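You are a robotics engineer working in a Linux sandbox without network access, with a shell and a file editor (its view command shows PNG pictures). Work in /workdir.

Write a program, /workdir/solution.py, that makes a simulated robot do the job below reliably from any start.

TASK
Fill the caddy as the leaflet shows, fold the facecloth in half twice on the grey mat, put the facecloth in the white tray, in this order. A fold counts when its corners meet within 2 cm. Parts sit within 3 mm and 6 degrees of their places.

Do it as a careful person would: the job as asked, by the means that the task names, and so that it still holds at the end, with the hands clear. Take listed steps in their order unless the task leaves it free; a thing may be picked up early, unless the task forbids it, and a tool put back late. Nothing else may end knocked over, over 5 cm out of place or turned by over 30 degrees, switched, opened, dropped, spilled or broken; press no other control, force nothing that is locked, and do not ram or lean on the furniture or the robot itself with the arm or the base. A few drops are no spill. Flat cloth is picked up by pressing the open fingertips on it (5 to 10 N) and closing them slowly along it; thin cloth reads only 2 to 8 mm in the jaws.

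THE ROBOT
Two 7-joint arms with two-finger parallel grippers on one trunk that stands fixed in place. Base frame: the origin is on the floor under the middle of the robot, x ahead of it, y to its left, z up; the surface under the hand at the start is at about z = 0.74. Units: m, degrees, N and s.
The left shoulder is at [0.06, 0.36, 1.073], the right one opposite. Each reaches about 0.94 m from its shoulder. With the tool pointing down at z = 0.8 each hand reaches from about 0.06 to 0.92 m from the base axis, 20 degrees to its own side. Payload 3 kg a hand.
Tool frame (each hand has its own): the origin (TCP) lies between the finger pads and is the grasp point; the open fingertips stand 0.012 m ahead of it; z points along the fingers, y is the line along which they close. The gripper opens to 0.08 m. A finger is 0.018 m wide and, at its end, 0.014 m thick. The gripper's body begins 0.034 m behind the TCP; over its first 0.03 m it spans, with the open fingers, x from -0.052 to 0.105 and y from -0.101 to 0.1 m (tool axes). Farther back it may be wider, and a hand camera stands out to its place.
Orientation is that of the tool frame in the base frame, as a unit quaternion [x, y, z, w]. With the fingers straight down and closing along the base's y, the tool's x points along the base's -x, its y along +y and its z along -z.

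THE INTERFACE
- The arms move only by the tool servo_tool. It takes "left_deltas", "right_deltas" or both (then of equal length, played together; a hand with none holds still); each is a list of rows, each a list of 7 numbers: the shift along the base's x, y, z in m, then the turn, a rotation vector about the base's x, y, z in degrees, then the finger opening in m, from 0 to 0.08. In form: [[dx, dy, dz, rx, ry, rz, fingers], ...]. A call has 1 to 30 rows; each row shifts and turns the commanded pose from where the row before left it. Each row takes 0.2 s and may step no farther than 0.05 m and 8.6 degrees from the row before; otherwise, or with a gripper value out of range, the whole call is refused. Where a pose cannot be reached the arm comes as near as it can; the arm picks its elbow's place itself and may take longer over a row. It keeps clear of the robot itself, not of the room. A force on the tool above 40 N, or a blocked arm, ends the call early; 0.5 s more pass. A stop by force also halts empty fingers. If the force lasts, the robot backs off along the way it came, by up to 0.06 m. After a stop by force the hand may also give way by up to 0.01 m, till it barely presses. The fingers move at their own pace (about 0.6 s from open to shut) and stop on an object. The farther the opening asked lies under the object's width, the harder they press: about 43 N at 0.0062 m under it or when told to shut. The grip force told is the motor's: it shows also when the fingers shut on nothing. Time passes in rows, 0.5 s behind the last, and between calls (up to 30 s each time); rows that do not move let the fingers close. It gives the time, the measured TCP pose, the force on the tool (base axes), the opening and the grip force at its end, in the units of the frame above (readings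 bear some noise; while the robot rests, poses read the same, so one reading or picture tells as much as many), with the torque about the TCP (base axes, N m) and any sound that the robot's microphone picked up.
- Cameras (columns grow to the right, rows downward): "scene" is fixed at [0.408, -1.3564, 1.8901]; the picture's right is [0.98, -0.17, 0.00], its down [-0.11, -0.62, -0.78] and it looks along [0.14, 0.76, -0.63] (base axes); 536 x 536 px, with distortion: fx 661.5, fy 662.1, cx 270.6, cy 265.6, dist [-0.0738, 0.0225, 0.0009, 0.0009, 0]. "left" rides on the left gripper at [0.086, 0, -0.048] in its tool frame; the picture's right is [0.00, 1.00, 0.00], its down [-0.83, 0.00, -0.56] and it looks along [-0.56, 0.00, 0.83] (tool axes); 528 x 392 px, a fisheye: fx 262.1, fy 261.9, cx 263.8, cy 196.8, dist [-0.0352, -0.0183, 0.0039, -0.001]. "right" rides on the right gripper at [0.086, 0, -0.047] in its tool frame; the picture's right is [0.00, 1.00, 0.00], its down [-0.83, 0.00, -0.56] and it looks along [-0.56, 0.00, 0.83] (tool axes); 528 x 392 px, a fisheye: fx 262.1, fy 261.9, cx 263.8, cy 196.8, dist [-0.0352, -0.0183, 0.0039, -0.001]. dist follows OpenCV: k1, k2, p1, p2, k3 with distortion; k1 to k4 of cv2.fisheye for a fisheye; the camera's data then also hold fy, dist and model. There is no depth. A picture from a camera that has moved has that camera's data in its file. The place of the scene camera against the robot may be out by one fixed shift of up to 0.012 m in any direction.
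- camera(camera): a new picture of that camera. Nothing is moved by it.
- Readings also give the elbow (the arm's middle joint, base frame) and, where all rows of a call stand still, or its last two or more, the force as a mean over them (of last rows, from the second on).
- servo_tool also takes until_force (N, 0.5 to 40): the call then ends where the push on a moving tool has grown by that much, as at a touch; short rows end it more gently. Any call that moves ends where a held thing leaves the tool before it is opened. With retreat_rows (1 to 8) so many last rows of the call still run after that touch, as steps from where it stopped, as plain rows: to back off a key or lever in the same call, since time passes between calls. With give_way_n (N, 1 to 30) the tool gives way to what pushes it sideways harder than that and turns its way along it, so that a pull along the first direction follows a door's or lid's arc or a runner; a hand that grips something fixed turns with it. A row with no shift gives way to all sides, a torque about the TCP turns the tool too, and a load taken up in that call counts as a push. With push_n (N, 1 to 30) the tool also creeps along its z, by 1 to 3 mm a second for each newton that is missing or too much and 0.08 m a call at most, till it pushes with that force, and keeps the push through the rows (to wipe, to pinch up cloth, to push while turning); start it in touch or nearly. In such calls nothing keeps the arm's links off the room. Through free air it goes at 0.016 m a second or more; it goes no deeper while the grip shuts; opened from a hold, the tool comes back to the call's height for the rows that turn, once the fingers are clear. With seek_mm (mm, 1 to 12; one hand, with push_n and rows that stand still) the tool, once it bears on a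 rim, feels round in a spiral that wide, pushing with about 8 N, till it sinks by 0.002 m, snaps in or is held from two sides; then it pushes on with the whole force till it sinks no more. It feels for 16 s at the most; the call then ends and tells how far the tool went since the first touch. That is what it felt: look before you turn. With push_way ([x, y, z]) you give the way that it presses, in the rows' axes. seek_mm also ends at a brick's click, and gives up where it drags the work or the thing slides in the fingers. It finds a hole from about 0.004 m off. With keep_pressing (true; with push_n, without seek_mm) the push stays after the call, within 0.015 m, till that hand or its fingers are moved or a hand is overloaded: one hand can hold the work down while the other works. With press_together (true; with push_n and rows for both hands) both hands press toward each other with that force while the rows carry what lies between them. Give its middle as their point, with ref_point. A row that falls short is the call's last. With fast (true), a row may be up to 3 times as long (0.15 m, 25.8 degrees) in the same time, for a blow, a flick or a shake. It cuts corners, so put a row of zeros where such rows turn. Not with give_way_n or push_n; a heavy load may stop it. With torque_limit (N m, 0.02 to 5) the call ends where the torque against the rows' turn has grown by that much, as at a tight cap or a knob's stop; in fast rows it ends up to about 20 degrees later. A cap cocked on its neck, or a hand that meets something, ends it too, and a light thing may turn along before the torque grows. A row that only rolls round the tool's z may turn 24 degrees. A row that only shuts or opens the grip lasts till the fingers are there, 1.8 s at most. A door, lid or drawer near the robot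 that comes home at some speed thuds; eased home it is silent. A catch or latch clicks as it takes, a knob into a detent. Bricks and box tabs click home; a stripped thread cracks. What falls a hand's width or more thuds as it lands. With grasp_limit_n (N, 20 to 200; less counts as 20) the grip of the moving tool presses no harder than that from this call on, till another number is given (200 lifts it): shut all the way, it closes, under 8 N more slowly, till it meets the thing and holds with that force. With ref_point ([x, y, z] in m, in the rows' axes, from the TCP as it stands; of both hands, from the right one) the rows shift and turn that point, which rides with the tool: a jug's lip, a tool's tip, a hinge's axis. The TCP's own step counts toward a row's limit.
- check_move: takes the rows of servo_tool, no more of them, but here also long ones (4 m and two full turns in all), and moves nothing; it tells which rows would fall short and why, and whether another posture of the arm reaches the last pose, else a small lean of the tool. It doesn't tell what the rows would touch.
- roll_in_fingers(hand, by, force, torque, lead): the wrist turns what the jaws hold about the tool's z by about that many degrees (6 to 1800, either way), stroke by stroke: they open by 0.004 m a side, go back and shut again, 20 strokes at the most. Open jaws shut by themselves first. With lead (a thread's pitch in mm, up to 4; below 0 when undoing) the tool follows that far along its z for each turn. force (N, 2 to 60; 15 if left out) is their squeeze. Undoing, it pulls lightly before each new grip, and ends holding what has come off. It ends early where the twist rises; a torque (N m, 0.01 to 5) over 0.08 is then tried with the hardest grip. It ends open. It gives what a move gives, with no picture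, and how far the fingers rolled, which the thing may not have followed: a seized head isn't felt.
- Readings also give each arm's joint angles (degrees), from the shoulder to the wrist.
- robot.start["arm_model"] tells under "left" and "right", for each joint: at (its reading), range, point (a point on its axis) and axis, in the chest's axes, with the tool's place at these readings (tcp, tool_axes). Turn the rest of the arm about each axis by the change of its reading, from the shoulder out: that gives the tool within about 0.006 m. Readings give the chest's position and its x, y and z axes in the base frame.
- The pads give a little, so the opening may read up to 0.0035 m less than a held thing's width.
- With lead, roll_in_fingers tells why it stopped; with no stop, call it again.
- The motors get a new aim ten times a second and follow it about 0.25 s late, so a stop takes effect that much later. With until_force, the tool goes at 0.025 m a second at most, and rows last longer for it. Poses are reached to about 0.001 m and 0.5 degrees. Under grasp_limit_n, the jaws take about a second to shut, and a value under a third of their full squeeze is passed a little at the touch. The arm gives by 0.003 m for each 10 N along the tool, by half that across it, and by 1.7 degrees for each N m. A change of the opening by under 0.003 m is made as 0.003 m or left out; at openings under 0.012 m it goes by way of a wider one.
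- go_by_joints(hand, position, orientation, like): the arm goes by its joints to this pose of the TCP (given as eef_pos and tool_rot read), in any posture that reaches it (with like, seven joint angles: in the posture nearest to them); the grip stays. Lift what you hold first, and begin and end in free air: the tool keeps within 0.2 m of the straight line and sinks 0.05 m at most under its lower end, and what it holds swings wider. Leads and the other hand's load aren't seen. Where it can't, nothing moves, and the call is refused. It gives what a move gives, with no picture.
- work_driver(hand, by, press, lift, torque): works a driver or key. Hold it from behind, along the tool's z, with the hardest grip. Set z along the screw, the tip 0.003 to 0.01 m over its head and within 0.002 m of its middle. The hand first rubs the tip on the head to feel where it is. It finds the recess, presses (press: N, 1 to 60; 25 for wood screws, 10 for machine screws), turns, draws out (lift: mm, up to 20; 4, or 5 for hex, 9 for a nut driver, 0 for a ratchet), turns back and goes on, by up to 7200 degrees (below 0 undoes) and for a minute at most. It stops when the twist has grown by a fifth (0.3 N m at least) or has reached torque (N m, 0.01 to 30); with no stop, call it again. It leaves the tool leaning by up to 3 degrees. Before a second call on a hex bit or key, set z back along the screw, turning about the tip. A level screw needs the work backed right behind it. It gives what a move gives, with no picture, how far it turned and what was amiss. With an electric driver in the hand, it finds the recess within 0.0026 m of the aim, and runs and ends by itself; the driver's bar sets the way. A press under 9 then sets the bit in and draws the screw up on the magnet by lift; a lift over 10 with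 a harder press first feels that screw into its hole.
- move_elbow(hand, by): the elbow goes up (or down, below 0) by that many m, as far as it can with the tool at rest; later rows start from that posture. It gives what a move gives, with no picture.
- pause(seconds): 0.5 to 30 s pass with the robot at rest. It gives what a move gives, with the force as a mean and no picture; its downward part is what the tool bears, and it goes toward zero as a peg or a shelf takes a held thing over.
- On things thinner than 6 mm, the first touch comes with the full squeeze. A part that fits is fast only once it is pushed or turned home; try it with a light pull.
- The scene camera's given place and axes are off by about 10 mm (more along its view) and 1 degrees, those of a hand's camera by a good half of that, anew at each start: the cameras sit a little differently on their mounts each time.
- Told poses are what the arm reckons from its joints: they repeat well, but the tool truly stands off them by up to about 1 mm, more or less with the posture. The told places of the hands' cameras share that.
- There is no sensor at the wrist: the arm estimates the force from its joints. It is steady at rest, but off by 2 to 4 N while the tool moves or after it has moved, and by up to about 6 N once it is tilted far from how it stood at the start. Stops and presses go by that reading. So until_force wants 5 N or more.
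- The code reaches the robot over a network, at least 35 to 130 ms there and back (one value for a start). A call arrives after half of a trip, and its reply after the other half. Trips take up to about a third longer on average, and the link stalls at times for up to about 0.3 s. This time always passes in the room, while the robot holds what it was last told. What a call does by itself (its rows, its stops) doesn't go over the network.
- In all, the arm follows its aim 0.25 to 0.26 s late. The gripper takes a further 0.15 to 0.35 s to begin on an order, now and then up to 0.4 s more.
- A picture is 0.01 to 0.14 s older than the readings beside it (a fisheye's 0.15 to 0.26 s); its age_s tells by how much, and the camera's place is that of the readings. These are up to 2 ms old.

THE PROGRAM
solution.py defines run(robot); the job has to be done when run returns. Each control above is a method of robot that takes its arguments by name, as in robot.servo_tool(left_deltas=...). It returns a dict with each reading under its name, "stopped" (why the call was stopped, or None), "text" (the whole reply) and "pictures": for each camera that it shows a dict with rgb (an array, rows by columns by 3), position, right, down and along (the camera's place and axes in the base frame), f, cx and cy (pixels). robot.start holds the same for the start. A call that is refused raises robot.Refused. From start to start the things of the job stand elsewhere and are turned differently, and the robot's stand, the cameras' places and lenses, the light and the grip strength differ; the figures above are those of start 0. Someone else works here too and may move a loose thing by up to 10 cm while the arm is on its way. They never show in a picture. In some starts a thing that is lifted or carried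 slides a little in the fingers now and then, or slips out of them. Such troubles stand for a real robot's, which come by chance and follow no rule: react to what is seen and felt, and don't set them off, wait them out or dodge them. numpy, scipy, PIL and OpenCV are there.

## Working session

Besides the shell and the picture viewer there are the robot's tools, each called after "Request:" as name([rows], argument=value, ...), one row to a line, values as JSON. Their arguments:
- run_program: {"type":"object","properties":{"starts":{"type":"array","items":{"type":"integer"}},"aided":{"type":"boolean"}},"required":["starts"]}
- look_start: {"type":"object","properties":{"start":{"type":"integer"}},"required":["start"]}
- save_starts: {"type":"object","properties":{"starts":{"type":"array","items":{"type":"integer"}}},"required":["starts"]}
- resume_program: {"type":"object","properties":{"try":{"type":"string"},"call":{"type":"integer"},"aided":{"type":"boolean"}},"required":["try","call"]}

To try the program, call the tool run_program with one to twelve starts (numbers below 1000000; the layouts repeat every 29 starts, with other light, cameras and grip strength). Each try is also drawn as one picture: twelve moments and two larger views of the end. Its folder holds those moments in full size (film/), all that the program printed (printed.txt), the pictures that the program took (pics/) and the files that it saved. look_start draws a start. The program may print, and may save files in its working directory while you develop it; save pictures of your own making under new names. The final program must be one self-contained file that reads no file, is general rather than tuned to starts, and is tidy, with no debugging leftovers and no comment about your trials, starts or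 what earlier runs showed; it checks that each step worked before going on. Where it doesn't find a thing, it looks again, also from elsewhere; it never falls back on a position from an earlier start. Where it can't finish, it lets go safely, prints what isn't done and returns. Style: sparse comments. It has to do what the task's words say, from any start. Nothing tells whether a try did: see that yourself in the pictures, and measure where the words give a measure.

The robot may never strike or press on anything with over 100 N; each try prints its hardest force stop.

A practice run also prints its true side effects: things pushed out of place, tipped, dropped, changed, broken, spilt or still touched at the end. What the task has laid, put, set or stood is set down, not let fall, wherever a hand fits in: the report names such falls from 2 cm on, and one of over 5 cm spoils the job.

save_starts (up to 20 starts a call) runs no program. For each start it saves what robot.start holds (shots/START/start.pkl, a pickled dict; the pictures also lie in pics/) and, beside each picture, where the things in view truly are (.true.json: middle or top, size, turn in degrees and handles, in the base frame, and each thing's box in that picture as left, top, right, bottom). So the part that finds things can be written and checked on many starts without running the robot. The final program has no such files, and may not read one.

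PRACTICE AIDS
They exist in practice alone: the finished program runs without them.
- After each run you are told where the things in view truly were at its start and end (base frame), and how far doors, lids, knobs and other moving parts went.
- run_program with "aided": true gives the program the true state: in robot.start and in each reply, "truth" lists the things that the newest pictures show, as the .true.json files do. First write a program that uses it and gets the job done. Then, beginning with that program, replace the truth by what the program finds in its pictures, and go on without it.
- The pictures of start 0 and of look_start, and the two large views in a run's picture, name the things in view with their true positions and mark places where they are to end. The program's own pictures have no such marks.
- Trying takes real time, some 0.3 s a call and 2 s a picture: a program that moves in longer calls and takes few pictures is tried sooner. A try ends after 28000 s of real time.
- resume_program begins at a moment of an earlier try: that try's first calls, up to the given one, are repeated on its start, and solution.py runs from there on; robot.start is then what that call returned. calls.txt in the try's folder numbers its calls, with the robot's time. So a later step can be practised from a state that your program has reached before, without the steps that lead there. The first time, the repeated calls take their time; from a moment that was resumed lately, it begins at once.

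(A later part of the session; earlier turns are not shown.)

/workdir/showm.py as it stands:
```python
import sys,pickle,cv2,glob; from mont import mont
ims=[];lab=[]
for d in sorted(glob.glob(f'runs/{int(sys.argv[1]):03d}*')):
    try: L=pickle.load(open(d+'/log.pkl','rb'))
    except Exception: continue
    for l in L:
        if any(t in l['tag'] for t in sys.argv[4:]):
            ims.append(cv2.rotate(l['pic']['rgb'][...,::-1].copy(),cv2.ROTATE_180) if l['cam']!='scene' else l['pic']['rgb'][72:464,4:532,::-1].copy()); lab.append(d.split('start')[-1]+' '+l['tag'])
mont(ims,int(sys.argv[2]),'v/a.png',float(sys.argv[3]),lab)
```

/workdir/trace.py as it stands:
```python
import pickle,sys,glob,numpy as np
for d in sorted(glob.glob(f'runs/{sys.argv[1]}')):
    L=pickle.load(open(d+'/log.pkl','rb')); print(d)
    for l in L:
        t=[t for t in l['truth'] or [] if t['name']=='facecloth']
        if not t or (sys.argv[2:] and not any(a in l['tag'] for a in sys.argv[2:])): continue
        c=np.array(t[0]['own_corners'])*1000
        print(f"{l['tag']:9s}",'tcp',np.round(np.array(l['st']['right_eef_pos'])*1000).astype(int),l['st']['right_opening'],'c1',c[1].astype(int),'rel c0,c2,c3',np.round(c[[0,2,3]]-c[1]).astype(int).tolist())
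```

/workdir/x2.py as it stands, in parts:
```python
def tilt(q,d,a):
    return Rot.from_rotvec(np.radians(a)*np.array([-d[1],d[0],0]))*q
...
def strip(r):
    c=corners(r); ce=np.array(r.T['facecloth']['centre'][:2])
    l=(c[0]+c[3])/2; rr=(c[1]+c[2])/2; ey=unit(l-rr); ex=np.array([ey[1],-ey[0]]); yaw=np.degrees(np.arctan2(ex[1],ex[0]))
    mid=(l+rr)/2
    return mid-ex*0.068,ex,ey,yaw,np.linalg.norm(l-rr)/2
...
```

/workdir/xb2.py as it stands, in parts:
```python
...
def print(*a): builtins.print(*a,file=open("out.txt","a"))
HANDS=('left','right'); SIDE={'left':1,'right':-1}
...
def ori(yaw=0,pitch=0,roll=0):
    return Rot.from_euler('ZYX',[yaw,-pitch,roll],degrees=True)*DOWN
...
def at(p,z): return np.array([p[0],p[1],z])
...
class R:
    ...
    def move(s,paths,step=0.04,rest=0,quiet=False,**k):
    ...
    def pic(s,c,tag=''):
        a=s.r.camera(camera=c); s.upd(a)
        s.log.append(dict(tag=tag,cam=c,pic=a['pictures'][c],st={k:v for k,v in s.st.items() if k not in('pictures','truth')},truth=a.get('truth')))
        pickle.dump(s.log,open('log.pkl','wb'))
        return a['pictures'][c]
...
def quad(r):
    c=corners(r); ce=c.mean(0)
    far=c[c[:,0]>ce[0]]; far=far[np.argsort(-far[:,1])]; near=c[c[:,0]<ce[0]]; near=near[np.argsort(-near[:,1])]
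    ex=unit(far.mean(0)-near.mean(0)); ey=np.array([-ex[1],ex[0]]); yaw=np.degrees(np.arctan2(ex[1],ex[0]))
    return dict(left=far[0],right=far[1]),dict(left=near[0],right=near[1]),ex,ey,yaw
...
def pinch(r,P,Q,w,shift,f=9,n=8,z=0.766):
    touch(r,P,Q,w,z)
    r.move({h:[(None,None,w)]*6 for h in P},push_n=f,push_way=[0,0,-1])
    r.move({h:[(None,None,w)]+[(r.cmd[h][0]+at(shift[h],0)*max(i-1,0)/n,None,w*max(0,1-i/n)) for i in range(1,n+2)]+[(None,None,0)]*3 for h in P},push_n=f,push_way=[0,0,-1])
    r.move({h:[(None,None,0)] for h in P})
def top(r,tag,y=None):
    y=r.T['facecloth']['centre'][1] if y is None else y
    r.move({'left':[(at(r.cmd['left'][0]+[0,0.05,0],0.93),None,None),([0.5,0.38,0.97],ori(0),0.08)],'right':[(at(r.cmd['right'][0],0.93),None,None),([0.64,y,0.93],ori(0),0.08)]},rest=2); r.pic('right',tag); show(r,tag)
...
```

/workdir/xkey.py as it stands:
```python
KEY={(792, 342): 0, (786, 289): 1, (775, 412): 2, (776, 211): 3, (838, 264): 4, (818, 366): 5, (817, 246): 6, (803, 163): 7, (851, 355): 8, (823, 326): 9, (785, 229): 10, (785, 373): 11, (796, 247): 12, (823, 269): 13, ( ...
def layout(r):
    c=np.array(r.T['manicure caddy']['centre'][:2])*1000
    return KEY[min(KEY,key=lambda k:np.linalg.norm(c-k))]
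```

View /workdir/v/a.png

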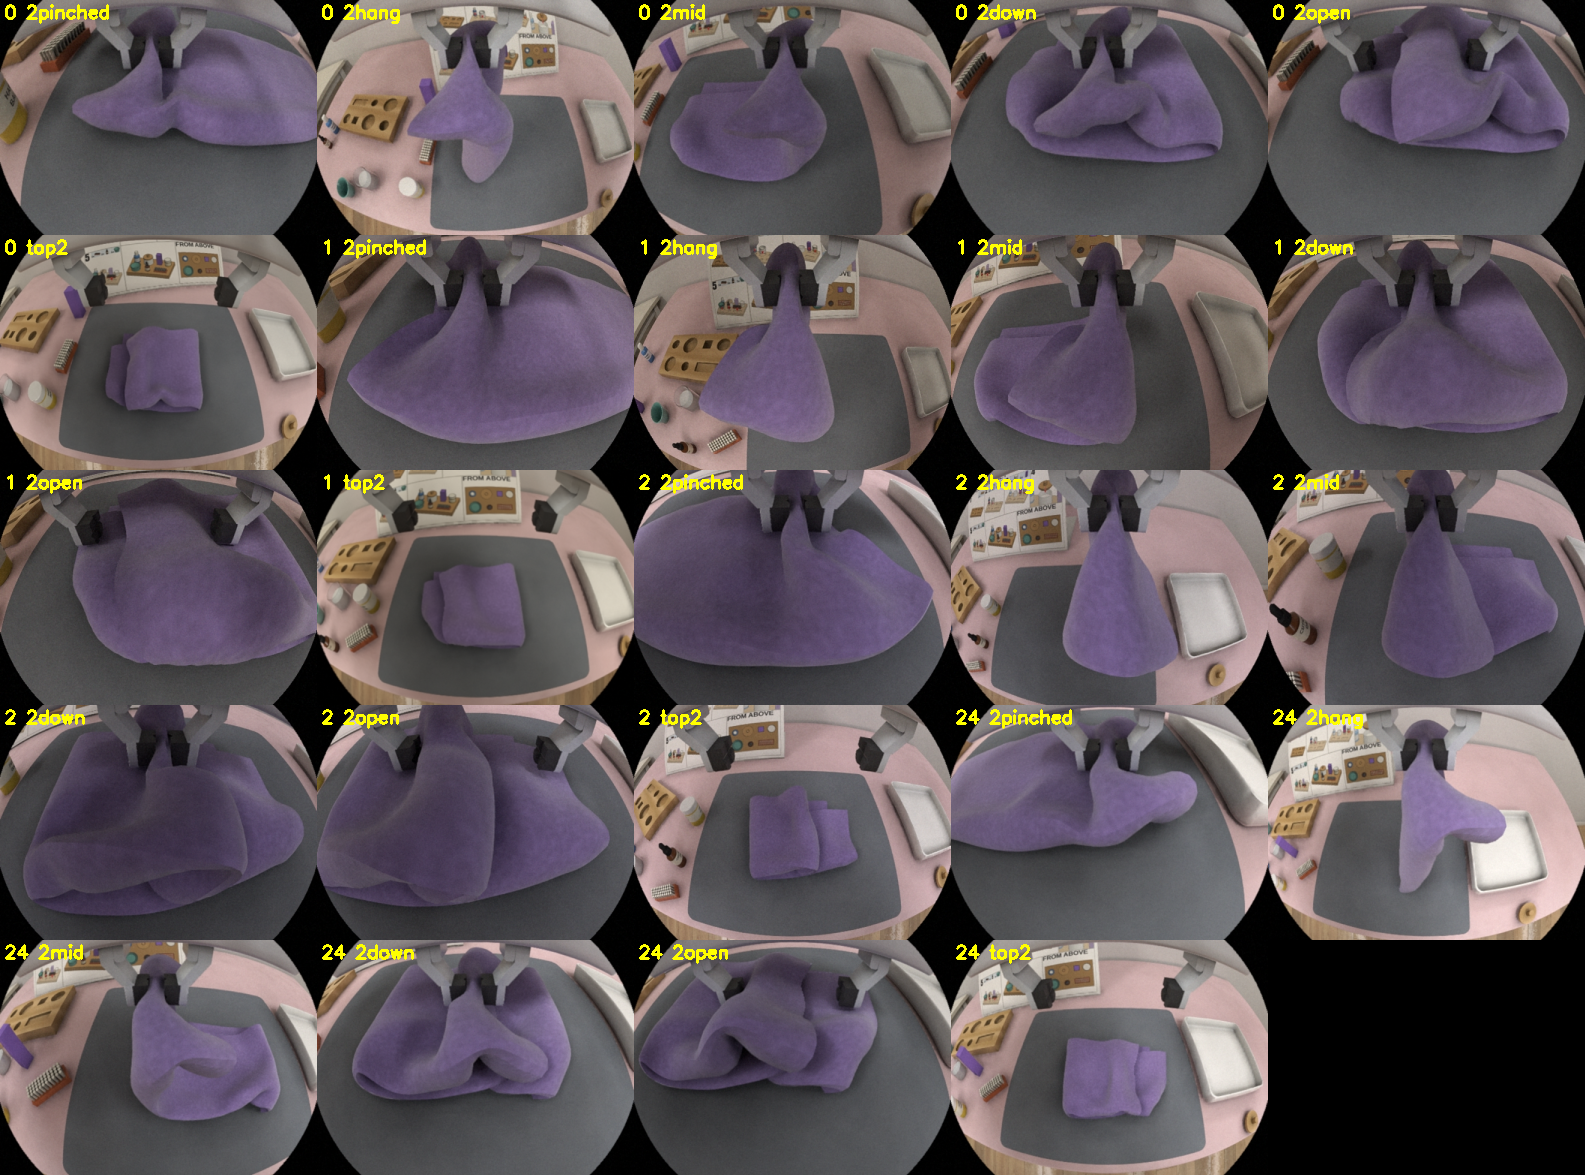

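```bash
cd /workdir; for n in 014 015 019; do python3 trace.py "$n*" top1 2hang 2down top2 | cut -c1-130; grep -h VAR runs/$n*/out.txt; done
```

```text
runs/014_start20
top1      tcp [640  38 931] 0.08 c1 [ 784 -106  744] rel c0,c2,c3 [[-4, 301, -1], [15, -3, 3], [8, 298, 3]]
2hang     tcp [725  73 887] 0.0081 c1 [777  57 750] rel c0,c2,c3 [[-1, 22, -7], [13, -8, 4], [1, 45, 3]]
2down     tcp [726 -49 780] 0.0081 c1 [775  50 743] rel c0,c2,c3 [[-2, 29, 0], [18, -14, 0], [10, 21, 2]]
top2      tcp [641 -12 930] 0.0798 c1 [775  50 743] rel c0,c2,c3 [[-2, 29, 0], [19, -14, 0], [10, 22, 1]]
runs/014_start22
top1      tcp [639 -63 930] 0.0799 c1 [ 739 -209  744] rel c0,c2,c3 [[3, 302, -1], [15, -3, 3], [9, 297, 5]]
2hang     tcp [675 -15 898] 0.0113 c1 [729 -25 746] rel c0,c2,c3 [[1, 17, -3], [22, -11, 10], [2, 33, 5]]
2down     tcp [ 675 -149  781] 0.0113 c1 [724 -21 743] rel c0,c2,c3 [[2, 16, 0], [25, -18, 0], [5, 13, 9]]
top2      tcp [640 -94 931] 0.0794 c1 [724 -21 743] rel c0,c2,c3 [[2, 16, 0], [25, -18, 0], [6, 13, 8]]
runs/014_start5
top1      tcp [640  38 931] 0.08 c1 [ 734 -108  744] rel c0,c2,c3 [[2, 302, -1], [16, -4, -1], [11, 297, 1]]
2hang     tcp [674  84 897] 0.0118 c1 [726  74 746] rel c0,c2,c3 [[1, 15, -3], [23, -14, 9], [6, 32, 6]]
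2down     tcp [675 -50 780] 0.0118 c1 [723  76 743] rel c0,c2,c3 [[0, 15, 1], [29, -18, 3], [3, 15, 8]]
top2      tcp [640   4 931] 0.08 c1 [724  76 743] rel c0,c2,c3 [[-1, 15, 1], [28, -18, 3], [3, 15, 8]]
runs/014_start7
top1      tcp [ 640 -163  930] 0.0801 c1 [ 738 -309  743] rel c0,c2,c3 [[6, 301, 0], [14, -4, 1], [11, 297, 6]]
2hang     tcp [ 674 -121  891] 0.009 c1 [ 728 -135  753] rel c0,c2,c3 [[4, 13, -5], [20, -4, 9], [5, 35, 6]]
2down     tcp [ 675 -250  780] 0.009 c1 [ 730 -141  743] rel c0,c2,c3 [[1, 19, 0], [21, -16, 3], [5, 17, 10]]
top2      tcp [ 640 -207  930] 0.0801 c1 [ 730 -140  743] rel c0,c2,c3 [[1, 18, 0], [21, -17, 3], [7, 15, 10]]
VAR (0.05, 0.02, 0, 0.08)
VAR (0.05, 0.015, 20, 0.06)
VAR (0.06, 0.025, 10, 0.06)
VAR (0.06, 0.015, 20, 0.07)
runs/015_start0
top1      tcp [641 -85 931] 0.0799 c1 [ 725 -206  744] rel c0,c2,c3 [[-3, 302, -1], [6, -4, 6], [0, 297, 6]]
2hang     tcp [635  28 908] 0.0076 c1 [682 -20 743] rel c0,c2,c3 [[24, 49, 7], [15, 5, 1], [23, 62, 18]]
2down     tcp [ 635 -150  779] 0.0076 c1 [682 -26 742] rel c0,c2,c3 [[26, 11, 5], [11, 5, 1], [32, 10, 13]]
top2      tcp [640 -97 930] 0.0796 c1 [686 -19 742] rel c0,c2,c3 [[30, 10, 3], [12, 5, 1], [36, 8, 12]]
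runs/015_start1
top1      tcp [640 -86 929] 0.0797 c1 [ 719 -209  744] rel c0,c2,c3 [[5, 302, -1], [12, -5, 4], [8, 296, 5]]
2hang     tcp [666 -50 858] 0.0052 c1 [ 722 -189  744] rel c0,c2,c3 [[6, 153, 103], [12, -5, 4], [-8, 167, 105]]
2down     tcp [ 667 -160  776] 0.0052 c1 [ 721 -188  744] rel c0,c2,c3 [[8, 41, 24], [12, -5, 5], [-4, 54, 25]]
top2      tcp [ 640 -126  929] 0.0799 c1 [ 722 -175  743] rel c0,c2,c3 [[3, -19, 16], [12, -5, 5], [1, -39, 0]]
runs/015_start2
top1      tcp [640 -26 929] 0.0798 c1 [ 720 -157  744] rel c0,c2,c3 [[1, 301, -1], [9, -4, 5], [4, 296, 5]]
2hang     tcp [664 104 912] 0.0084 c1 [718 101 743] rel c0,c2,c3 [[1, 16, 22], [23, -16, 11], [-4, 26, 33]]
2down     tcp [665 -99 777] 0.0078 c1 [717  47 743] rel c0,c2,c3 [[2, -9, 11], [27, -23, 0], [-1, -17, 19]]
top2      tcp [639 -40 930] 0.0801 c1 [717  47 743] rel c0,c2,c3 [[2, -9, 11], [27, -23, 0], [0, -17, 19]]
runs/015_start22
top1      tcp [641 -61 929] 0.0799 c1 [ 723 -207  744] rel c0,c2,c3 [[-1, 301, -1], [8, -4, 5], [3, 296, 5]]
2hang     tcp [694  28 907] 0.0105 c1 [748  18 767] rel c0,c2,c3 [[7, 12, 17], [20, -13, 13], [-13, 21, 16]]
2down     tcp [ 695 -151  777] 0.0105 c1 [748 -32 745] rel c0,c2,c3 [[9, -11, 9], [22, -23, -1], [-9, -6, 18]]
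top2      tcp [641 -99 931] 0.0799 c1 [748 -32 745] rel c0,c2,c3 [[10, -11, 9], [22, -23, -1], [-9, -6, 18]]
runs/015_start25
top1      tcp [ 640 -118  929] 0.08 c1 [ 723 -257  744] rel c0,c2,c3 [[0, 301, -1], [5, -5, 6], [3, 296, 5]]
2hang     tcp [ 680 -100  857] 0.0092 c1 [ 728 -239  744] rel c0,c2,c3 [[-4, 152, 88], [6, -4, 6], [-12, 159, 90]]
2down     tcp [ 684 -205  778] 0.0092 c1 [ 728 -239  746] rel c0,c2,c3 [[-3, 48, 17], [5, -3, 6], [-10, 57, 19]]
top2      tcp [ 640 -179  930] 0.08 c1 [ 729 -239  743] rel c0,c2,c3 [[-6, -28, 12], [5, -4, 5], [-8, -44, 0]]
VAR ('m', (0.06, -0.03, 0.01, 0.03), 0)
VAR ('e', (0.045, 0.01, 0.02), 0)
VAR ('m', (0.05, 0, 0.012, 0.05), 90)
VAR ('m', (0.06, 0.03, 0.01, 0.03), 0)
VAR ('e', (0.05, 0.025, 0.02), 90)
runs/019_start0
top1      tcp [640 -87 930] 0.0799 c1 [ 770 -209  744] rel c0,c2,c3 [[-25, 297, -1], [21, -2, -1], [-16, 285, 2]]
2down     tcp [ 716 -143  774] 0.0068 c1 [ 767 -201  745] rel c0,c2,c3 [[-111, 105, -2], [13, -3, 0], [-58, 169, 19]]
top2      tcp [ 640 -111  930] 0.0799 c1 [ 778 -202  744] rel c0,c2,c3 [[-122, 69, -1], [13, -4, -1], [-93, 139, 27]]
runs/019_start1
top1      tcp [640 -86 930] 0.0798 c1 [ 751 -221  743] rel c0,c2,c3 [[-6, 299, 0], [15, -3, 3], [2, 290, 4]]
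2down     tcp [ 720 -140  779] 0.0085 c1 [ 752 -202  744] rel c0,c2,c3 [[-132, 112, 2], [14, -2, 3], [8, 83, 36]]
top2      tcp [ 640 -122  930] 0.0795 c1 [ 765 -249  743] rel c0,c2,c3 [[-145, 94, 0], [14, -2, 2], [-54, 26, 63]]
runs/019_start2
top1      tcp [ 691 -131  931] 0.0795 c1 [ 752 -147  743] rel c0,c2,c3 [[20, 300, 0], [5, 0, 6], [12, 299, 7]]
2hang     tcp [665  92 921] 0.0067 c1 [648  94 745] rel c0,c2,c3 [[-4, 52, 19], [43, 15, 16], [21, 53, 34]]
2down     tcp [666 -69 781] 0.0067 c1 [624  60 748] rel c0,c2,c3 [[27, 28, -5], [59, -2, -3], [48, 18, 4]]
top2      tcp [665 -90 898] 0.0353 c1 [625  62 743] rel c0,c2,c3 [[22, 32, 0], [56, 3, 0], [43, 22, 4]]
runs/019_start22
top1      tcp [640 -60 931] 0.0799 c1 [ 722 -208  744] rel c0,c2,c3 [[-4, 302, -1], [10, -5, 5], [6, 296, 4]]
2hang     tcp [691  42 919] 0.0081 c1 [738  59 786] rel c0,c2,c3 [[18, 14, 6], [-3, -34, -3], [16, 23, 37]]
2down     tcp [ 690 -120  778] 0.0073 c1 [740  -7 743] rel c0,c2,c3 [[33, 14, 6], [25, -13, 0], [33, -14, 14]]
top2      tcp [640 -58 930] 0.0799 c1 [740  -7 743] rel c0,c2,c3 [[33, 14, 6], [25, -13, 0], [34, -13, 14]]
runs/019_start24
top1      tcp [ 711 -228  930] 0.0796 c1 [ 712 -203  743] rel c0,c2,c3 [[34, 280, 4], [49, -18, 0], [49, 272, 0]]
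2hang     tcp [665  -8 919] 0.0 c1 [ 712 -203  743] rel c0,c2,c3 [[34, 280, 4], [49, -18, 0], [49, 272, 0]]
2down     tcp [ 665 -170  778] 0.0 c1 [ 712 -203  743] rel c0,c2,c3 [[34, 280, 4], [49, -18, 0], [49, 272, 0]]
top2      tcp [ 665 -191  868] 0.0351 c1 [ 712 -203  743] rel c0,c2,c3 [[34, 280, 4], [49, -18, 0], [49, 272, 0]]
runs/019_start25
top1      tcp [ 639 -118  931] 0.0796 c1 [ 720 -257  744] rel c0,c2,c3 [[-1, 301, -1], [11, -3, 5], [5, 297, 5]]
2down     tcp [ 648 -166  775] 0.008 c1 [ 721 -233  744] rel c0,c2,c3 [[-35, 124, 22], [11, -3, 5], [-6, 112, 27]]
top2      tcp [ 640 -158  930] 0.08 c1 [ 720 -300  744] rel c0,c2,c3 [[-24, 121, 23], [11, -3, 5], [2, 104, 23]]
VAR (0, 60) flip2 (0.05, 0.01, 0.01, 0)
VAR (-45, 60) flip2 (0.05, 0.03, 0.01, 0)
VAR (60, 60) hang2 (0.055, 0, 0.005, 60)
VAR (45, 45) hang2 (0.055, 0.025, 0.005, 85)
VAR (80, 80) hang2 (0.055, 0, 0.005, 85)
VAR (0, 0) flip2 (0.055, -0.01, 0.012, 0)
```

View /workdir/start0/pics/000_scene.png

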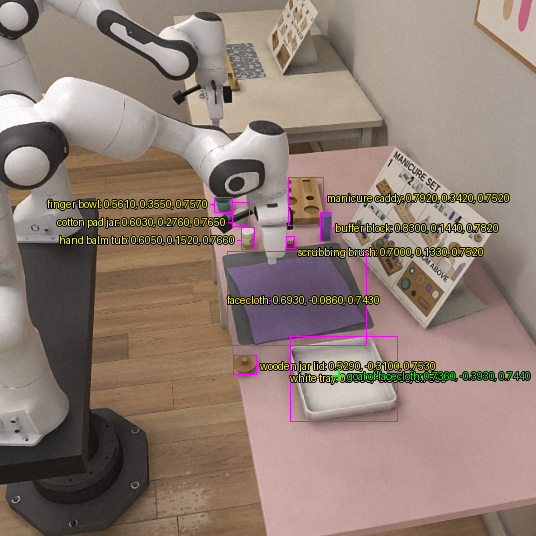

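```bash
cd /workdir; cat > x7.py <<'EOF'
def layg(r,END,Q,d,L,tl,zend,k=1.15,extra=0.0,op=0.04,tag=''):
    hs=list(END); ss=np.linspace(L+0.02,zend-0.752,9)
    def way(h,s,e=extra): return at(END[h]-d*((min(s,L)-ss[-1])*k+e),0.752+s),tilt(Q[h],d,tl*np.clip((L-s)/(L-ss[-1]),0,1)),0
    if r.move({h:[way(h,ss[0])] for h in hs},step=0.02,rest=4): return
    if tag: r.pic(hs[-1],tag+'hang')
    if r.move({h:[way(h,s) for s in ss[1:]]+[way(h,ss[-1],0)] for h in hs},step=0.012,rest=2): return
    if tag: r.pic(hs[-1],tag+'down')
    r.move({h:[(None,None,op)] for h in hs},rest=2)
    r.move({h:[(r.cmd[h][0]+at(d*0.02,0.06),None,None)] for h in hs},step=0.015)
def f1(r,w,bl,br,tl=15,zend=0.772,ins=0.018,k=1.15):
    far,near,ex,ey,yaw=quad(r); m=np.array(r.T['grey mat']['top'][:2])
    P={h:(far[h]+near[h])/2-SIDE[h]*ey*ins+ex*b for h,b in zip(HANDS,(bl,br))}
    r.move({h:[(at(P[h],0.9),ori(yaw+90*SIDE[h]),w)] for h in P})
    pinch(r,P,{h:ori(yaw+90*SIDE[h]) for h in P},w,{h:[0,0] for h in P},n=10)
    if r.move({h:[(at(P[h]-SIDE[h]*ey*0.003,0.90),None,0)] for h in P},step=0.012): return
    half=np.linalg.norm(P['left']-P['right'])/2-0.003
    layg(r,{h:m+[-0.09,SIDE[h]*half] for h in P},{h:ori(90*SIDE[h]) for h in P},np.array([-1.,0]),0.145-w/2,tl,zend,k=k,tag='1')
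def f2(r,w,dx,dy,tl=15,zend=0.779,sg=-1,f=9,k=1.15,extra=0.0):
    m=np.array(r.T['grey mat']['top'][:2]); ce,ex,ey,yaw,half=strip(r); h='right'
    P={h:ce+ex*dx-ey*dy*sg}
    pinch(r,P,{h:ori(yaw)},w,{h:[0,0]},f=f,z=0.770,n=10)
    if r.move({h:[(at(P[h],0.93),None,0)]},step=0.012): return
    layg(r,{h:m+[-0.03+dx,0.07*sg]},{h:ori(0)},np.array([0,1.*sg]),0.175-w/2,tl,zend,k=k,extra=extra,tag='2')
EOF
cat > x5.py <<'EOF'
def run(robot):
    r=R(robot)
    V={0:((.08,.003,.006),(.08,0,.006)),1:((.08,.003,.009),(.08,0,.010)),2:((.08,.003,.012),(.07,0,.008)),22:((.08,.006,.012),(.08,-.012,.008)),24:((.07,.003,.010),(.07,-.012,.008)),25:((.08,.003,.010,35,.785),(.08,0,.006,35,.79))}[layout(r)]
    print('VAR',V)
    f1(r,*V[0]); top(r,'top1')
    f2(r,*V[1]); top(r,'top2')
EOF
cat > tr.py <<'EOF'
import pickle,sys,glob,numpy as np
for d in sorted(glob.glob(f'runs/{int(sys.argv[1]):03d}*')):
    try: L=pickle.load(open(d+'/log.pkl','rb'))
    except Exception: print(d,'no log'); continue
    print(d[5:],*[l.strip()[4:] for l in open(d+'/out.txt') if l.startswith('VAR')])
    for l in L:
        t=[t for t in l['truth'] or [] if t['name']=='facecloth']
        if not t or (sys.argv[2:] and not any(a in l['tag'] for a in sys.argv[2:])): continue
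        c=np.array(t[0]['own_corners'])*1000; f=lambda v:'('+','.join(str(int(round(x))) for x in v)+')'
        op=f"op {l['st']['left_opening']*1000:.1f} {l['st']['right_opening']*1000:.1f}" if 'top' not in l['tag'] else f"top {t[0]['top_z']}"
        if '1' in l['tag'][:4]: print(f"   {l['tag']:8s} L{f(c[3]-c[0])} R{f(c[2]-c[1])} len {l['st']['right_eef_pos'][2]*1000-c[1][2]:.0f}",op)
        else: print(f"   {l['tag']:8s} c2{f(c[2]-c[1])} c0{f(c[0]-c[1])} c3{f(c[3]-c[1])} max {max(np.linalg.norm((a-b)[:2]) for a in c for b in c):.0f} len {l['st']['right_eef_pos'][2]*1000-c[1][2]:.0f}",op)
EOF
cat xb2.py xkey.py x2.py x7.py x5.py > solution.py; python3 -c "import solution"
```

```text
(no output)
```

Request:
run_program(starts=[0,1,2,22,24,25], aided=true)

```text
start 0: the program ran to its end; ended at 68 s after 29 calls; force stops 0; side effects: none; picture: runs/026_start0/film.png
truly, at the start (base frame, m): manicure caddy middle [0.792, 0.342, 0.752], turned 83.0 degrees; hand mist bottle middle [0.736, 0.498, 0.783], turned 88.0 degrees; cotton pad jar middle [0.603, 0.276, 0.765], turned -163.0 degrees; buffer block middle [0.83, 0.144, 0.782], turned -1.0 degrees; hand balm tub middle [0.605, 0.152, 0.766], turned -49.0 degrees; finger bowl middle [0.561, 0.355, 0.757], turned -81.0 degrees; cuticle oil dropper middle [0.676, 0.507, 0.775], turned 61.0 degrees; scrubbing brush middle [0.7, 0.133, 0.752], turned 173.0 degrees; wooden jar lid middle [0.529, -0.31, 0.753], turned 125.0 degrees; facecloth middle [0.693, -0.086, 0.743], its own corners [[0.53, 0.054, 0.743], [0.563, -0.246, 0.743], [0.845, -0.221, 0.743], [0.813, 0.078, 0.744]], 100% lying open; grey mat top [0.695, -0.06, 0.74], turned -90.0 degrees; tray top [0.736, -0.393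, 0.744], turned -90.0 degrees; white tray middle [0.736, -0.393, 0.755], turned -90.0 degrees
truly, at the end (base frame, m): manicure caddy middle [0.792, 0.342, 0.752], turned 83.0 degrees; hand mist bottle middle [0.736, 0.498, 0.783], turned 88.0 degrees; cotton pad jar middle [0.603, 0.276, 0.765], turned -163.0 degrees; buffer block middle [0.83, 0.144, 0.782], turned -1.0 degrees; hand balm tub middle [0.605, 0.152, 0.766], turned -49.0 degrees; finger bowl middle [0.561, 0.355, 0.757], turned -81.0 degrees; cuticle oil dropper middle [0.676, 0.507, 0.775], turned 61.0 degrees; scrubbing brush middle [0.7, 0.133, 0.752], turned 173.0 degrees; wooden jar lid middle [0.529, -0.31, 0.753], turned 125.0 degrees; facecloth middle [0.67, -0.088, 0.754], its own corners [[0.72, -0.001, 0.743], [0.727, -0.012, 0.743], [0.742, -0.039, 0.744], [0.718, -0.001, 0.753]], 28% lying open; grey mat top [0.695, -0.06, 0.74], turned -90.0 degrees; tray top [0.736, -0.393, 0.744], turned -90.0 degrees; white tray middle [0.736, -0.393, 0.755], turned -90.0 degrees; manicure leaflet middle [1.023, -0.044, 0.873], turned -76.0 degrees

start 1: the program ran to its end; ended at 64 s after 29 calls; force stops 0; side effects: none; picture: runs/026_start1/film.png
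truly, at the start (base frame, m): manicure caddy middle [0.786, 0.289, 0.752], turned -92.0 degrees; hand mist bottle middle [0.78, 0.509, 0.783], turned 40.0 degrees; cotton pad jar middle [0.666, 0.262, 0.765], turned -81.0 degrees; buffer block middle [0.603, 0.486, 0.782], turned 55.0 degrees; hand balm tub middle [0.664, 0.162, 0.766], turned -11.0 degrees; finger bowl middle [0.611, 0.36, 0.757], turned -122.0 degrees; cuticle oil dropper middle [0.556, 0.249, 0.775], turned -162.0 degrees; scrubbing brush middle [0.592, 0.165, 0.752], turned 128.0 degrees; wooden jar lid middle [0.55, -0.371, 0.753], turned 26.0 degrees; facecloth middle [0.721, -0.085, 0.743], its own corners [[0.601, 0.093, 0.743], [0.553, -0.205, 0.743], [0.832, -0.256, 0.743], [0.88, 0.041, 0.744]], 100% lying open; grey mat top [0.695, -0.06, 0.74], turned -90.0 degrees; tray top [0.704, -0.372, 0.744], turned -90.0 degrees; white tray middle [0.704, -0.372, 0.755], turned -90.0 degrees
truly, at the end (base frame, m): manicure caddy middle [0.786, 0.289, 0.752], turned -92.0 degrees; hand mist bottle middle [0.78, 0.509, 0.783], turned 40.0 degrees; cotton pad jar middle [0.666, 0.262, 0.765], turned -81.0 degrees; buffer block middle [0.603, 0.486, 0.782], turned 55.0 degrees; hand balm tub middle [0.664, 0.162, 0.766], turned -11.0 degrees; finger bowl middle [0.611, 0.36, 0.757], turned -122.0 degrees; cuticle oil dropper middle [0.556, 0.249, 0.775], turned -162.0 degrees; scrubbing brush middle [0.592, 0.165, 0.752], turned 128.0 degrees; wooden jar lid middle [0.55, -0.371, 0.753], turned 26.0 degrees; facecloth middle [0.677, -0.094, 0.754], its own corners [[0.731, -0.011, 0.749], [0.743, -0.016, 0.747], [0.739, -0.031, 0.743], [0.735, -0.022, 0.761]], 27% lying open; grey mat top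 [0.695, -0.06, 0.74], turned -90.0 degrees; tray top [0.704, -0.372, 0.744], turned -90.0 degrees; white tray middle [0.704, -0.372, 0.755], turned -90.0 degrees; manicure leaflet middle [1.003, 0.054, 0.873], turned -84.0 degrees

start 2: the program ran to its end; ended at 62 s after 29 calls; force stops 0; side effects: none; picture: runs/026_start2/film.png
truly, at the start (base frame, m): manicure caddy middle [0.775, 0.412, 0.752], turned 62.0 degrees; hand mist bottle middle [0.627, 0.426, 0.783], turned 10.0 degrees; cotton pad jar middle [0.586, 0.359, 0.765], turned -5.0 degrees; buffer block middle [0.601, 0.509, 0.782], turned 55.0 degrees; hand balm tub middle [0.724, 0.191, 0.766], turned -52.0 degrees; finger bowl middle [0.562, 0.438, 0.757], turned -94.0 degrees; cuticle oil dropper middle [0.627, 0.201, 0.775], turned 122.0 degrees; scrubbing brush middle [0.555, 0.226, 0.752], turned -67.0 degrees; wooden jar lid middle [0.563, -0.333, 0.753], turned -173.0 degrees; facecloth middle [0.698, -0.026, 0.743], its own corners [[0.56, 0.138, 0.743], [0.544, -0.163, 0.743], [0.827, -0.184, 0.743], [0.843, 0.117, 0.744]], 100% lying open; grey mat top [0.695, -0.01, 0.74], turned -90.0 degrees; tray top [0.72, -0.344, 0.744], turned -88.0 degrees; white tray middle [0.72, -0.344, 0.755], turned -88.0 degrees
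truly, at the end (base frame, m): manicure caddy middle [0.775, 0.412, 0.752], turned 62.0 degrees; hand mist bottle middle [0.627, 0.426, 0.783], turned 10.0 degrees; cotton pad jar middle [0.586, 0.359, 0.765], turned -5.0 degrees; buffer block middle [0.601, 0.509, 0.782], turned 55.0 degrees; hand balm tub middle [0.724, 0.191, 0.766], turned -52.0 degrees; finger bowl middle [0.562, 0.438, 0.757], turned -94.0 degrees; cuticle oil dropper middle [0.627, 0.201, 0.775], turned 122.0 degrees; scrubbing brush middle [0.555, 0.226, 0.752], turned -67.0 degrees; wooden jar lid middle [0.563, -0.333, 0.753], turned -173.0 degrees; facecloth middle [0.683, -0.032, 0.757], its own corners [[0.731, 0.043, 0.771], [0.722, 0.007, 0.743], [0.735, 0.013, 0.747], [0.727, 0.032, 0.78]], 26% lying open; grey mat top [0.695, -0.01, 0.74], turned -90.0 degrees; tray top [0.72, -0.344, 0.744], turned -88.0 degrees; white tray middle [0.72, -0.344, 0.755], turned -88.0 degrees

start 22: the program ran to its end; ended at 62 s after 29 calls; force stops 0; side effects: none; picture: runs/026_start22/film.png
truly, at the start (base frame, m): manicure caddy middle [0.803, 0.282, 0.752], turned -98.0 degrees; hand mist bottle middle [0.568, 0.454, 0.783], turned 142.0 degrees; cotton pad jar middle [0.655, 0.304, 0.765], turned -156.0 degrees; buffer block middle [0.655, 0.514, 0.782], turned -157.0 degrees; hand balm tub middle [0.666, 0.158, 0.766], turned -46.0 degrees; finger bowl middle [0.646, 0.396, 0.757], turned 168.0 degrees; cuticle oil dropper middle [0.577, 0.355, 0.775], turned -82.0 degrees; scrubbing brush middle [0.562, 0.15, 0.752], turned 62.0 degrees; wooden jar lid middle [0.593, -0.258, 0.753], turned 34.0 degrees; facecloth middle [0.671, -0.061, 0.743], its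 own corners [[0.518, 0.089, 0.743], [0.531, -0.212, 0.743], [0.815, -0.205, 0.743], [0.801, 0.095, 0.744]], 100% lying open; grey mat top [0.695, -0.06, 0.74], turned -90.0 degrees; tray top [0.832, -0.376, 0.744], turned -127.0 degrees
truly, at the end (base frame, m): manicure caddy middle [0.803, 0.282, 0.752], turned -98.0 degrees; hand mist bottle middle [0.568, 0.454, 0.783], turned 142.0 degrees; cotton pad jar middle [0.655, 0.304, 0.765], turned -156.0 degrees; buffer block middle [0.655, 0.514, 0.782], turned -157.0 degrees; hand balm tub middle [0.666, 0.158, 0.766], turned -46.0 degrees; finger bowl middle [0.646, 0.396, 0.757], turned 168.0 degrees; cuticle oil dropper middle [0.577, 0.355, 0.775], turned -82.0 degrees; scrubbing brush middle [0.562, 0.15, 0.752], turned 62.0 degrees; wooden jar lid middle [0.593, -0.258, 0.753], turned 34.0 degrees; facecloth middle [0.672, -0.083, 0.759], its own corners [[0.73, -0.009, 0.751], [0.678, -0.053, 0.745], [0.709, -0.041, 0.743], [0.735, -0.025, 0.764]], 24% lying open; grey mat top [0.695, -0.06, 0.74], turned -90.0 degrees; tray top [0.832, -0.376, 0.744], turned -127.0 degrees; white tray middle [0.832, -0.376, 0.755], turned -127.0 degrees; manicure leaflet middle [1.018, 0.112, 0.873], turned -87.0 degrees

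start 24: the program ran to its end; ended at 62 s after 29 calls; force stops 0; side effects: none; picture: runs/026_start24/film.png
truly, at the start (base frame, m): manicure caddy middle [0.789, 0.262, 0.752], turned -85.0 degrees; hand mist bottle middle [0.596, 0.359, 0.783], turned -112.0 degrees; cotton pad jar middle [0.663, 0.27, 0.765], turned -13.0 degrees; buffer block middle [0.675, 0.187, 0.782], turned -11.0 degrees; hand balm tub middle [0.564, 0.215, 0.766], turned -46.0 degrees; finger bowl middle [0.746, 0.45, 0.757], turned -36.0 degrees; cuticle oil dropper middle [0.542, 0.35, 0.775], turned -130.0 degrees; scrubbing brush middle [0.635, 0.107, 0.752], turned 130.0 degrees; wooden jar lid middle [0.54, -0.427, 0.753], turned -79.0 degrees; facecloth middle [0.716, -0.131, 0.743], its own corners [[0.558, 0.013, 0.743], [0.581, -0.287, 0.743], [0.864, -0.271, 0.743], [0.841, 0.029, 0.744]], 100% lying open; grey mat top [0.695, -0.11, 0.74], turned -90.0 degrees; tray top [0.709, -0.396, 0.744], turned -90.0 degrees; white tray middle [0.709, -0.396, 0.755], turned -90.0 degrees
truly, at the end (base frame, m): manicure caddy middle [0.789, 0.262, 0.752], turned -85.0 degrees; hand mist bottle middle [0.596, 0.359, 0.783], turned -112.0 degrees; cotton pad jar middle [0.663, 0.27, 0.765], turned -13.0 degrees; buffer block middle [0.675, 0.187, 0.782], turned -11.0 degrees; hand balm tub middle [0.564, 0.215, 0.766], turned -46.0 degrees; finger bowl middle [0.746, 0.45, 0.757], turned -36.0 degrees; cuticle oil dropper middle [0.542, 0.35, 0.775], turned -130.0 degrees; scrubbing brush middle [0.635, 0.107, 0.752], turned 130.0 degrees; wooden jar lid middle [0.54, -0.427, 0.753], turned -79.0 degrees; facecloth middle [0.673, -0.137, 0.754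], its own corners [[0.715, -0.047, 0.759], [0.724, -0.068, 0.743], [0.741, -0.082, 0.743], [0.719, -0.066, 0.765]], 28% lying open; grey mat top [0.695, -0.11, 0.74], turned -90.0 degrees; tray top [0.709, -0.396, 0.744], turned -90.0 degrees; white tray middle [0.709, -0.396, 0.755], turned -90.0 degrees; manicure leaflet middle [1.0, 0.115, 0.873], turned -84.0 degrees

start 25: the program ran to its end; ended at 66 s after 29 calls; force stops 0; side effects: none; picture: runs/026_start25/film.png
truly, at the start (base frame, m): manicure caddy middle [0.776, 0.332, 0.752], turned -97.0 degrees; hand mist bottle middle [0.64, 0.391, 0.783], turned 154.0 degrees; cotton pad jar middle [0.832, 0.083, 0.765], turned 73.0 degrees; buffer block middle [0.632, 0.154, 0.782], turned 178.0 degrees; hand balm tub middle [0.56, 0.09, 0.766], turned -67.0 degrees; finger bowl middle [0.567, 0.406, 0.757], turned 118.0 degrees; cuticle oil dropper middle [0.582, 0.29, 0.775], turned 141.0 degrees; scrubbing brush middle [0.586, 0.219, 0.752], turned -179.0 degrees; wooden jar lid middle [0.539, -0.348, 0.753], turned -177.0 degrees; facecloth middle [0.675, -0.118, 0.743], its own corners [[0.522, 0.032, 0.743], [0.535, -0.269, 0.743], [0.819, -0.262, 0.743], [0.805, 0.038, 0.744]], 100% lying open; grey mat top [0.695, -0.11, 0.74], turned -90.0 degrees; tray top [0.731, -0.43, 0.744], turned -77.0 degrees; white tray middle [0.731, -0.43, 0.755], turned -77.0 degrees
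truly, at the end (base frame, m): manicure caddy middle [0.776, 0.332, 0.752], turned -97.0 degrees; hand mist bottle middle [0.64, 0.391, 0.783], turned 154.0 degrees; cotton pad jar middle [0.832, 0.083, 0.765], turned 73.0 degrees; buffer block middle [0.632, 0.154, 0.782], turned 178.0 degrees; hand balm tub middle [0.56, 0.09, 0.766], turned -67.0 degrees; finger bowl middle [0.567, 0.406, 0.757], turned 118.0 degrees; cuticle oil dropper middle [0.582, 0.29, 0.775], turned 141.0 degrees; scrubbing brush middle [0.586, 0.219, 0.752], turned -179.0 degrees; wooden jar lid middle [0.539, -0.348, 0.753], turned -177.0 degrees; facecloth middle [0.675, -0.143, 0.758], its own corners [[0.729, -0.062, 0.756], [0.73, -0.076, 0.743], [0.749, -0.083, 0.744], [0.727, -0.062, 0.764]], 25% lying open; grey mat top [0.695, -0.11, 0.74], turned -90.0 degrees; tray top [0.731, -0.43, 0.744], turned -77.0 degrees; white tray middle [0.731, -0.43, 0.755], turned -77.0 degrees; manicure leaflet middle [1.044, -0.058, 0.873], turned -108.0 degrees
```

```bash
cd /workdir; python3 tr.py 26
```

```text
026_start0 ((0.08, 0.003, 0.006), (0.08, 0, 0.006))
   1hang    L(9,-6,5) R(5,-4,2) len 118 op 6.8 6.1
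   1down    L(5,-5,6) R(5,-5,5) len 29 op 6.8 6.1
   top1     L(6,-5,6) R(5,-5,5) len 188 top 0.77
   2hang    c2(9,-15,10) c0(-4,23,7) c3(-6,44,17) max 61 len 143 op 79.6 7.9
   2down    c2(16,-27,1) c0(-7,11,1) c3(-9,10,10) max 45 len 37 op 79.6 7.9
   top2     c2(15,-27,1) c0(-7,11,0) c3(-9,11,10) max 45 len 188 top 0.784
026_start1 ((0.08, 0.003, 0.009), (0.08, 0, 0.01))
   1hang    L(16,-6,6) R(23,-7,12) len 130 op 8.4 6.4
   1down    L(1,-9,6) R(29,-10,12) len 28 op 8.4 4.6
   top1     L(1,-9,6) R(30,-9,14) len 188 top 0.773
   2hang    c2(-9,-14,5) c0(-6,25,25) c3(-8,51,42) max 65 len 159 op 79.9 10.4
   2down    c2(-4,-15,-4) c0(-15,9,0) c3(-10,-1,14) max 26 len 33 op 79.9 10.1
   top2     c2(-4,-15,-4) c0(-12,5,2) c3(-8,-6,14) max 22 len 184 top 0.783
026_start2 ((0.08, 0.003, 0.012), (0.07, 0, 0.008))
   1hang    L(16,-17,2) R(11,-15,32) len 134 op 8.4 5.3
   1down    L(6,-18,6) R(33,-23,17) len 29 op 8.4 5.3
   top1     L(6,-18,6) R(35,-22,18) len 187 top 0.765
   2hang    c2(11,4,11) c0(13,54,38) c3(7,70,53) max 70 len 169 op 80.1 7.8
   2down    c2(13,6,4) c0(8,35,29) c3(3,25,38) max 36 len 37 op 80.1 7.8
   top2     c2(13,6,4) c0(9,36,28) c3(5,25,37) max 37 len 188 top 0.783
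026_start22 ((0.08, 0.006, 0.012), (0.08, -0.012, 0.008))
   1hang    L(11,-16,5) R(11,-15,32) len 134 op 7.3 5.7
   1down    L(5,-16,7) R(22,-16,-1) len 28 op 7.3 5.4
   top1     L(5,-16,7) R(22,-15,-2) len 184 top 0.762
   2hang    c2(31,11,8) c0(49,56,28) c3(46,81,49) max 93 len 164 op 79.9 8.6
   2down    c2(30,14,-2) c0(46,47,7) c3(52,32,22) max 66 len 35 op 79.9 8.6
   top2     c2(31,12,-2) c0(52,44,6) c3(57,28,19) max 68 len 185 top 0.789
026_start24 ((0.07, 0.003, 0.01), (0.07, -0.012, 0.008))
   1hang    L(7,-19,2) R(-6,-18,20) len 139 op 4.7 5.7
   1down    L(8,-18,5) R(6,-17,-1) len 29 op 4.7 5.7
   top1     L(8,-18,5) R(6,-17,-1) len 186 top 0.774
   2hang    c2(11,-11,17) c0(-3,45,21) c3(-3,53,43) max 66 len 164 op 79.8 9.4
   2down    c2(17,-14,0) c0(-9,21,16) c3(-6,3,22) max 44 len 37 op 79.8 9.1
   top2     c2(17,-14,0) c0(-9,21,16) c3(-5,2,22) max 44 len 188 top 0.782
026_start25 ((0.08, 0.003, 0.01, 35, 0.785), (0.08, 0, 0.006, 35, 0.79))
   1hang    L(13,-5,8) R(19,-5,11) len 130 op 8.6 7.6
   1down    L(0,-4,7) R(43,-3,-1) len 42 op 8.6 7.2
   top1     L(1,-4,7) R(41,-2,0) len 187 top 0.768
   2hang    c2(14,-8,6) c0(-3,18,22) c3(-11,42,31) max 56 len 157 op 79.6 11.6
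   2down    c2(19,-6,1) c0(-3,17,14) c3(-8,20,22) max 37 len 48 op 79.6 11.2
   top2     c2(19,-7,1) c0(-1,14,13) c3(-3,14,21) max 30 len 187 top 0.786
```

```bash
cd /workdir; python3 showm.py 26 6 0.55 1hang 1down top1 2hang 2down top2
```

```text
(no output)
```

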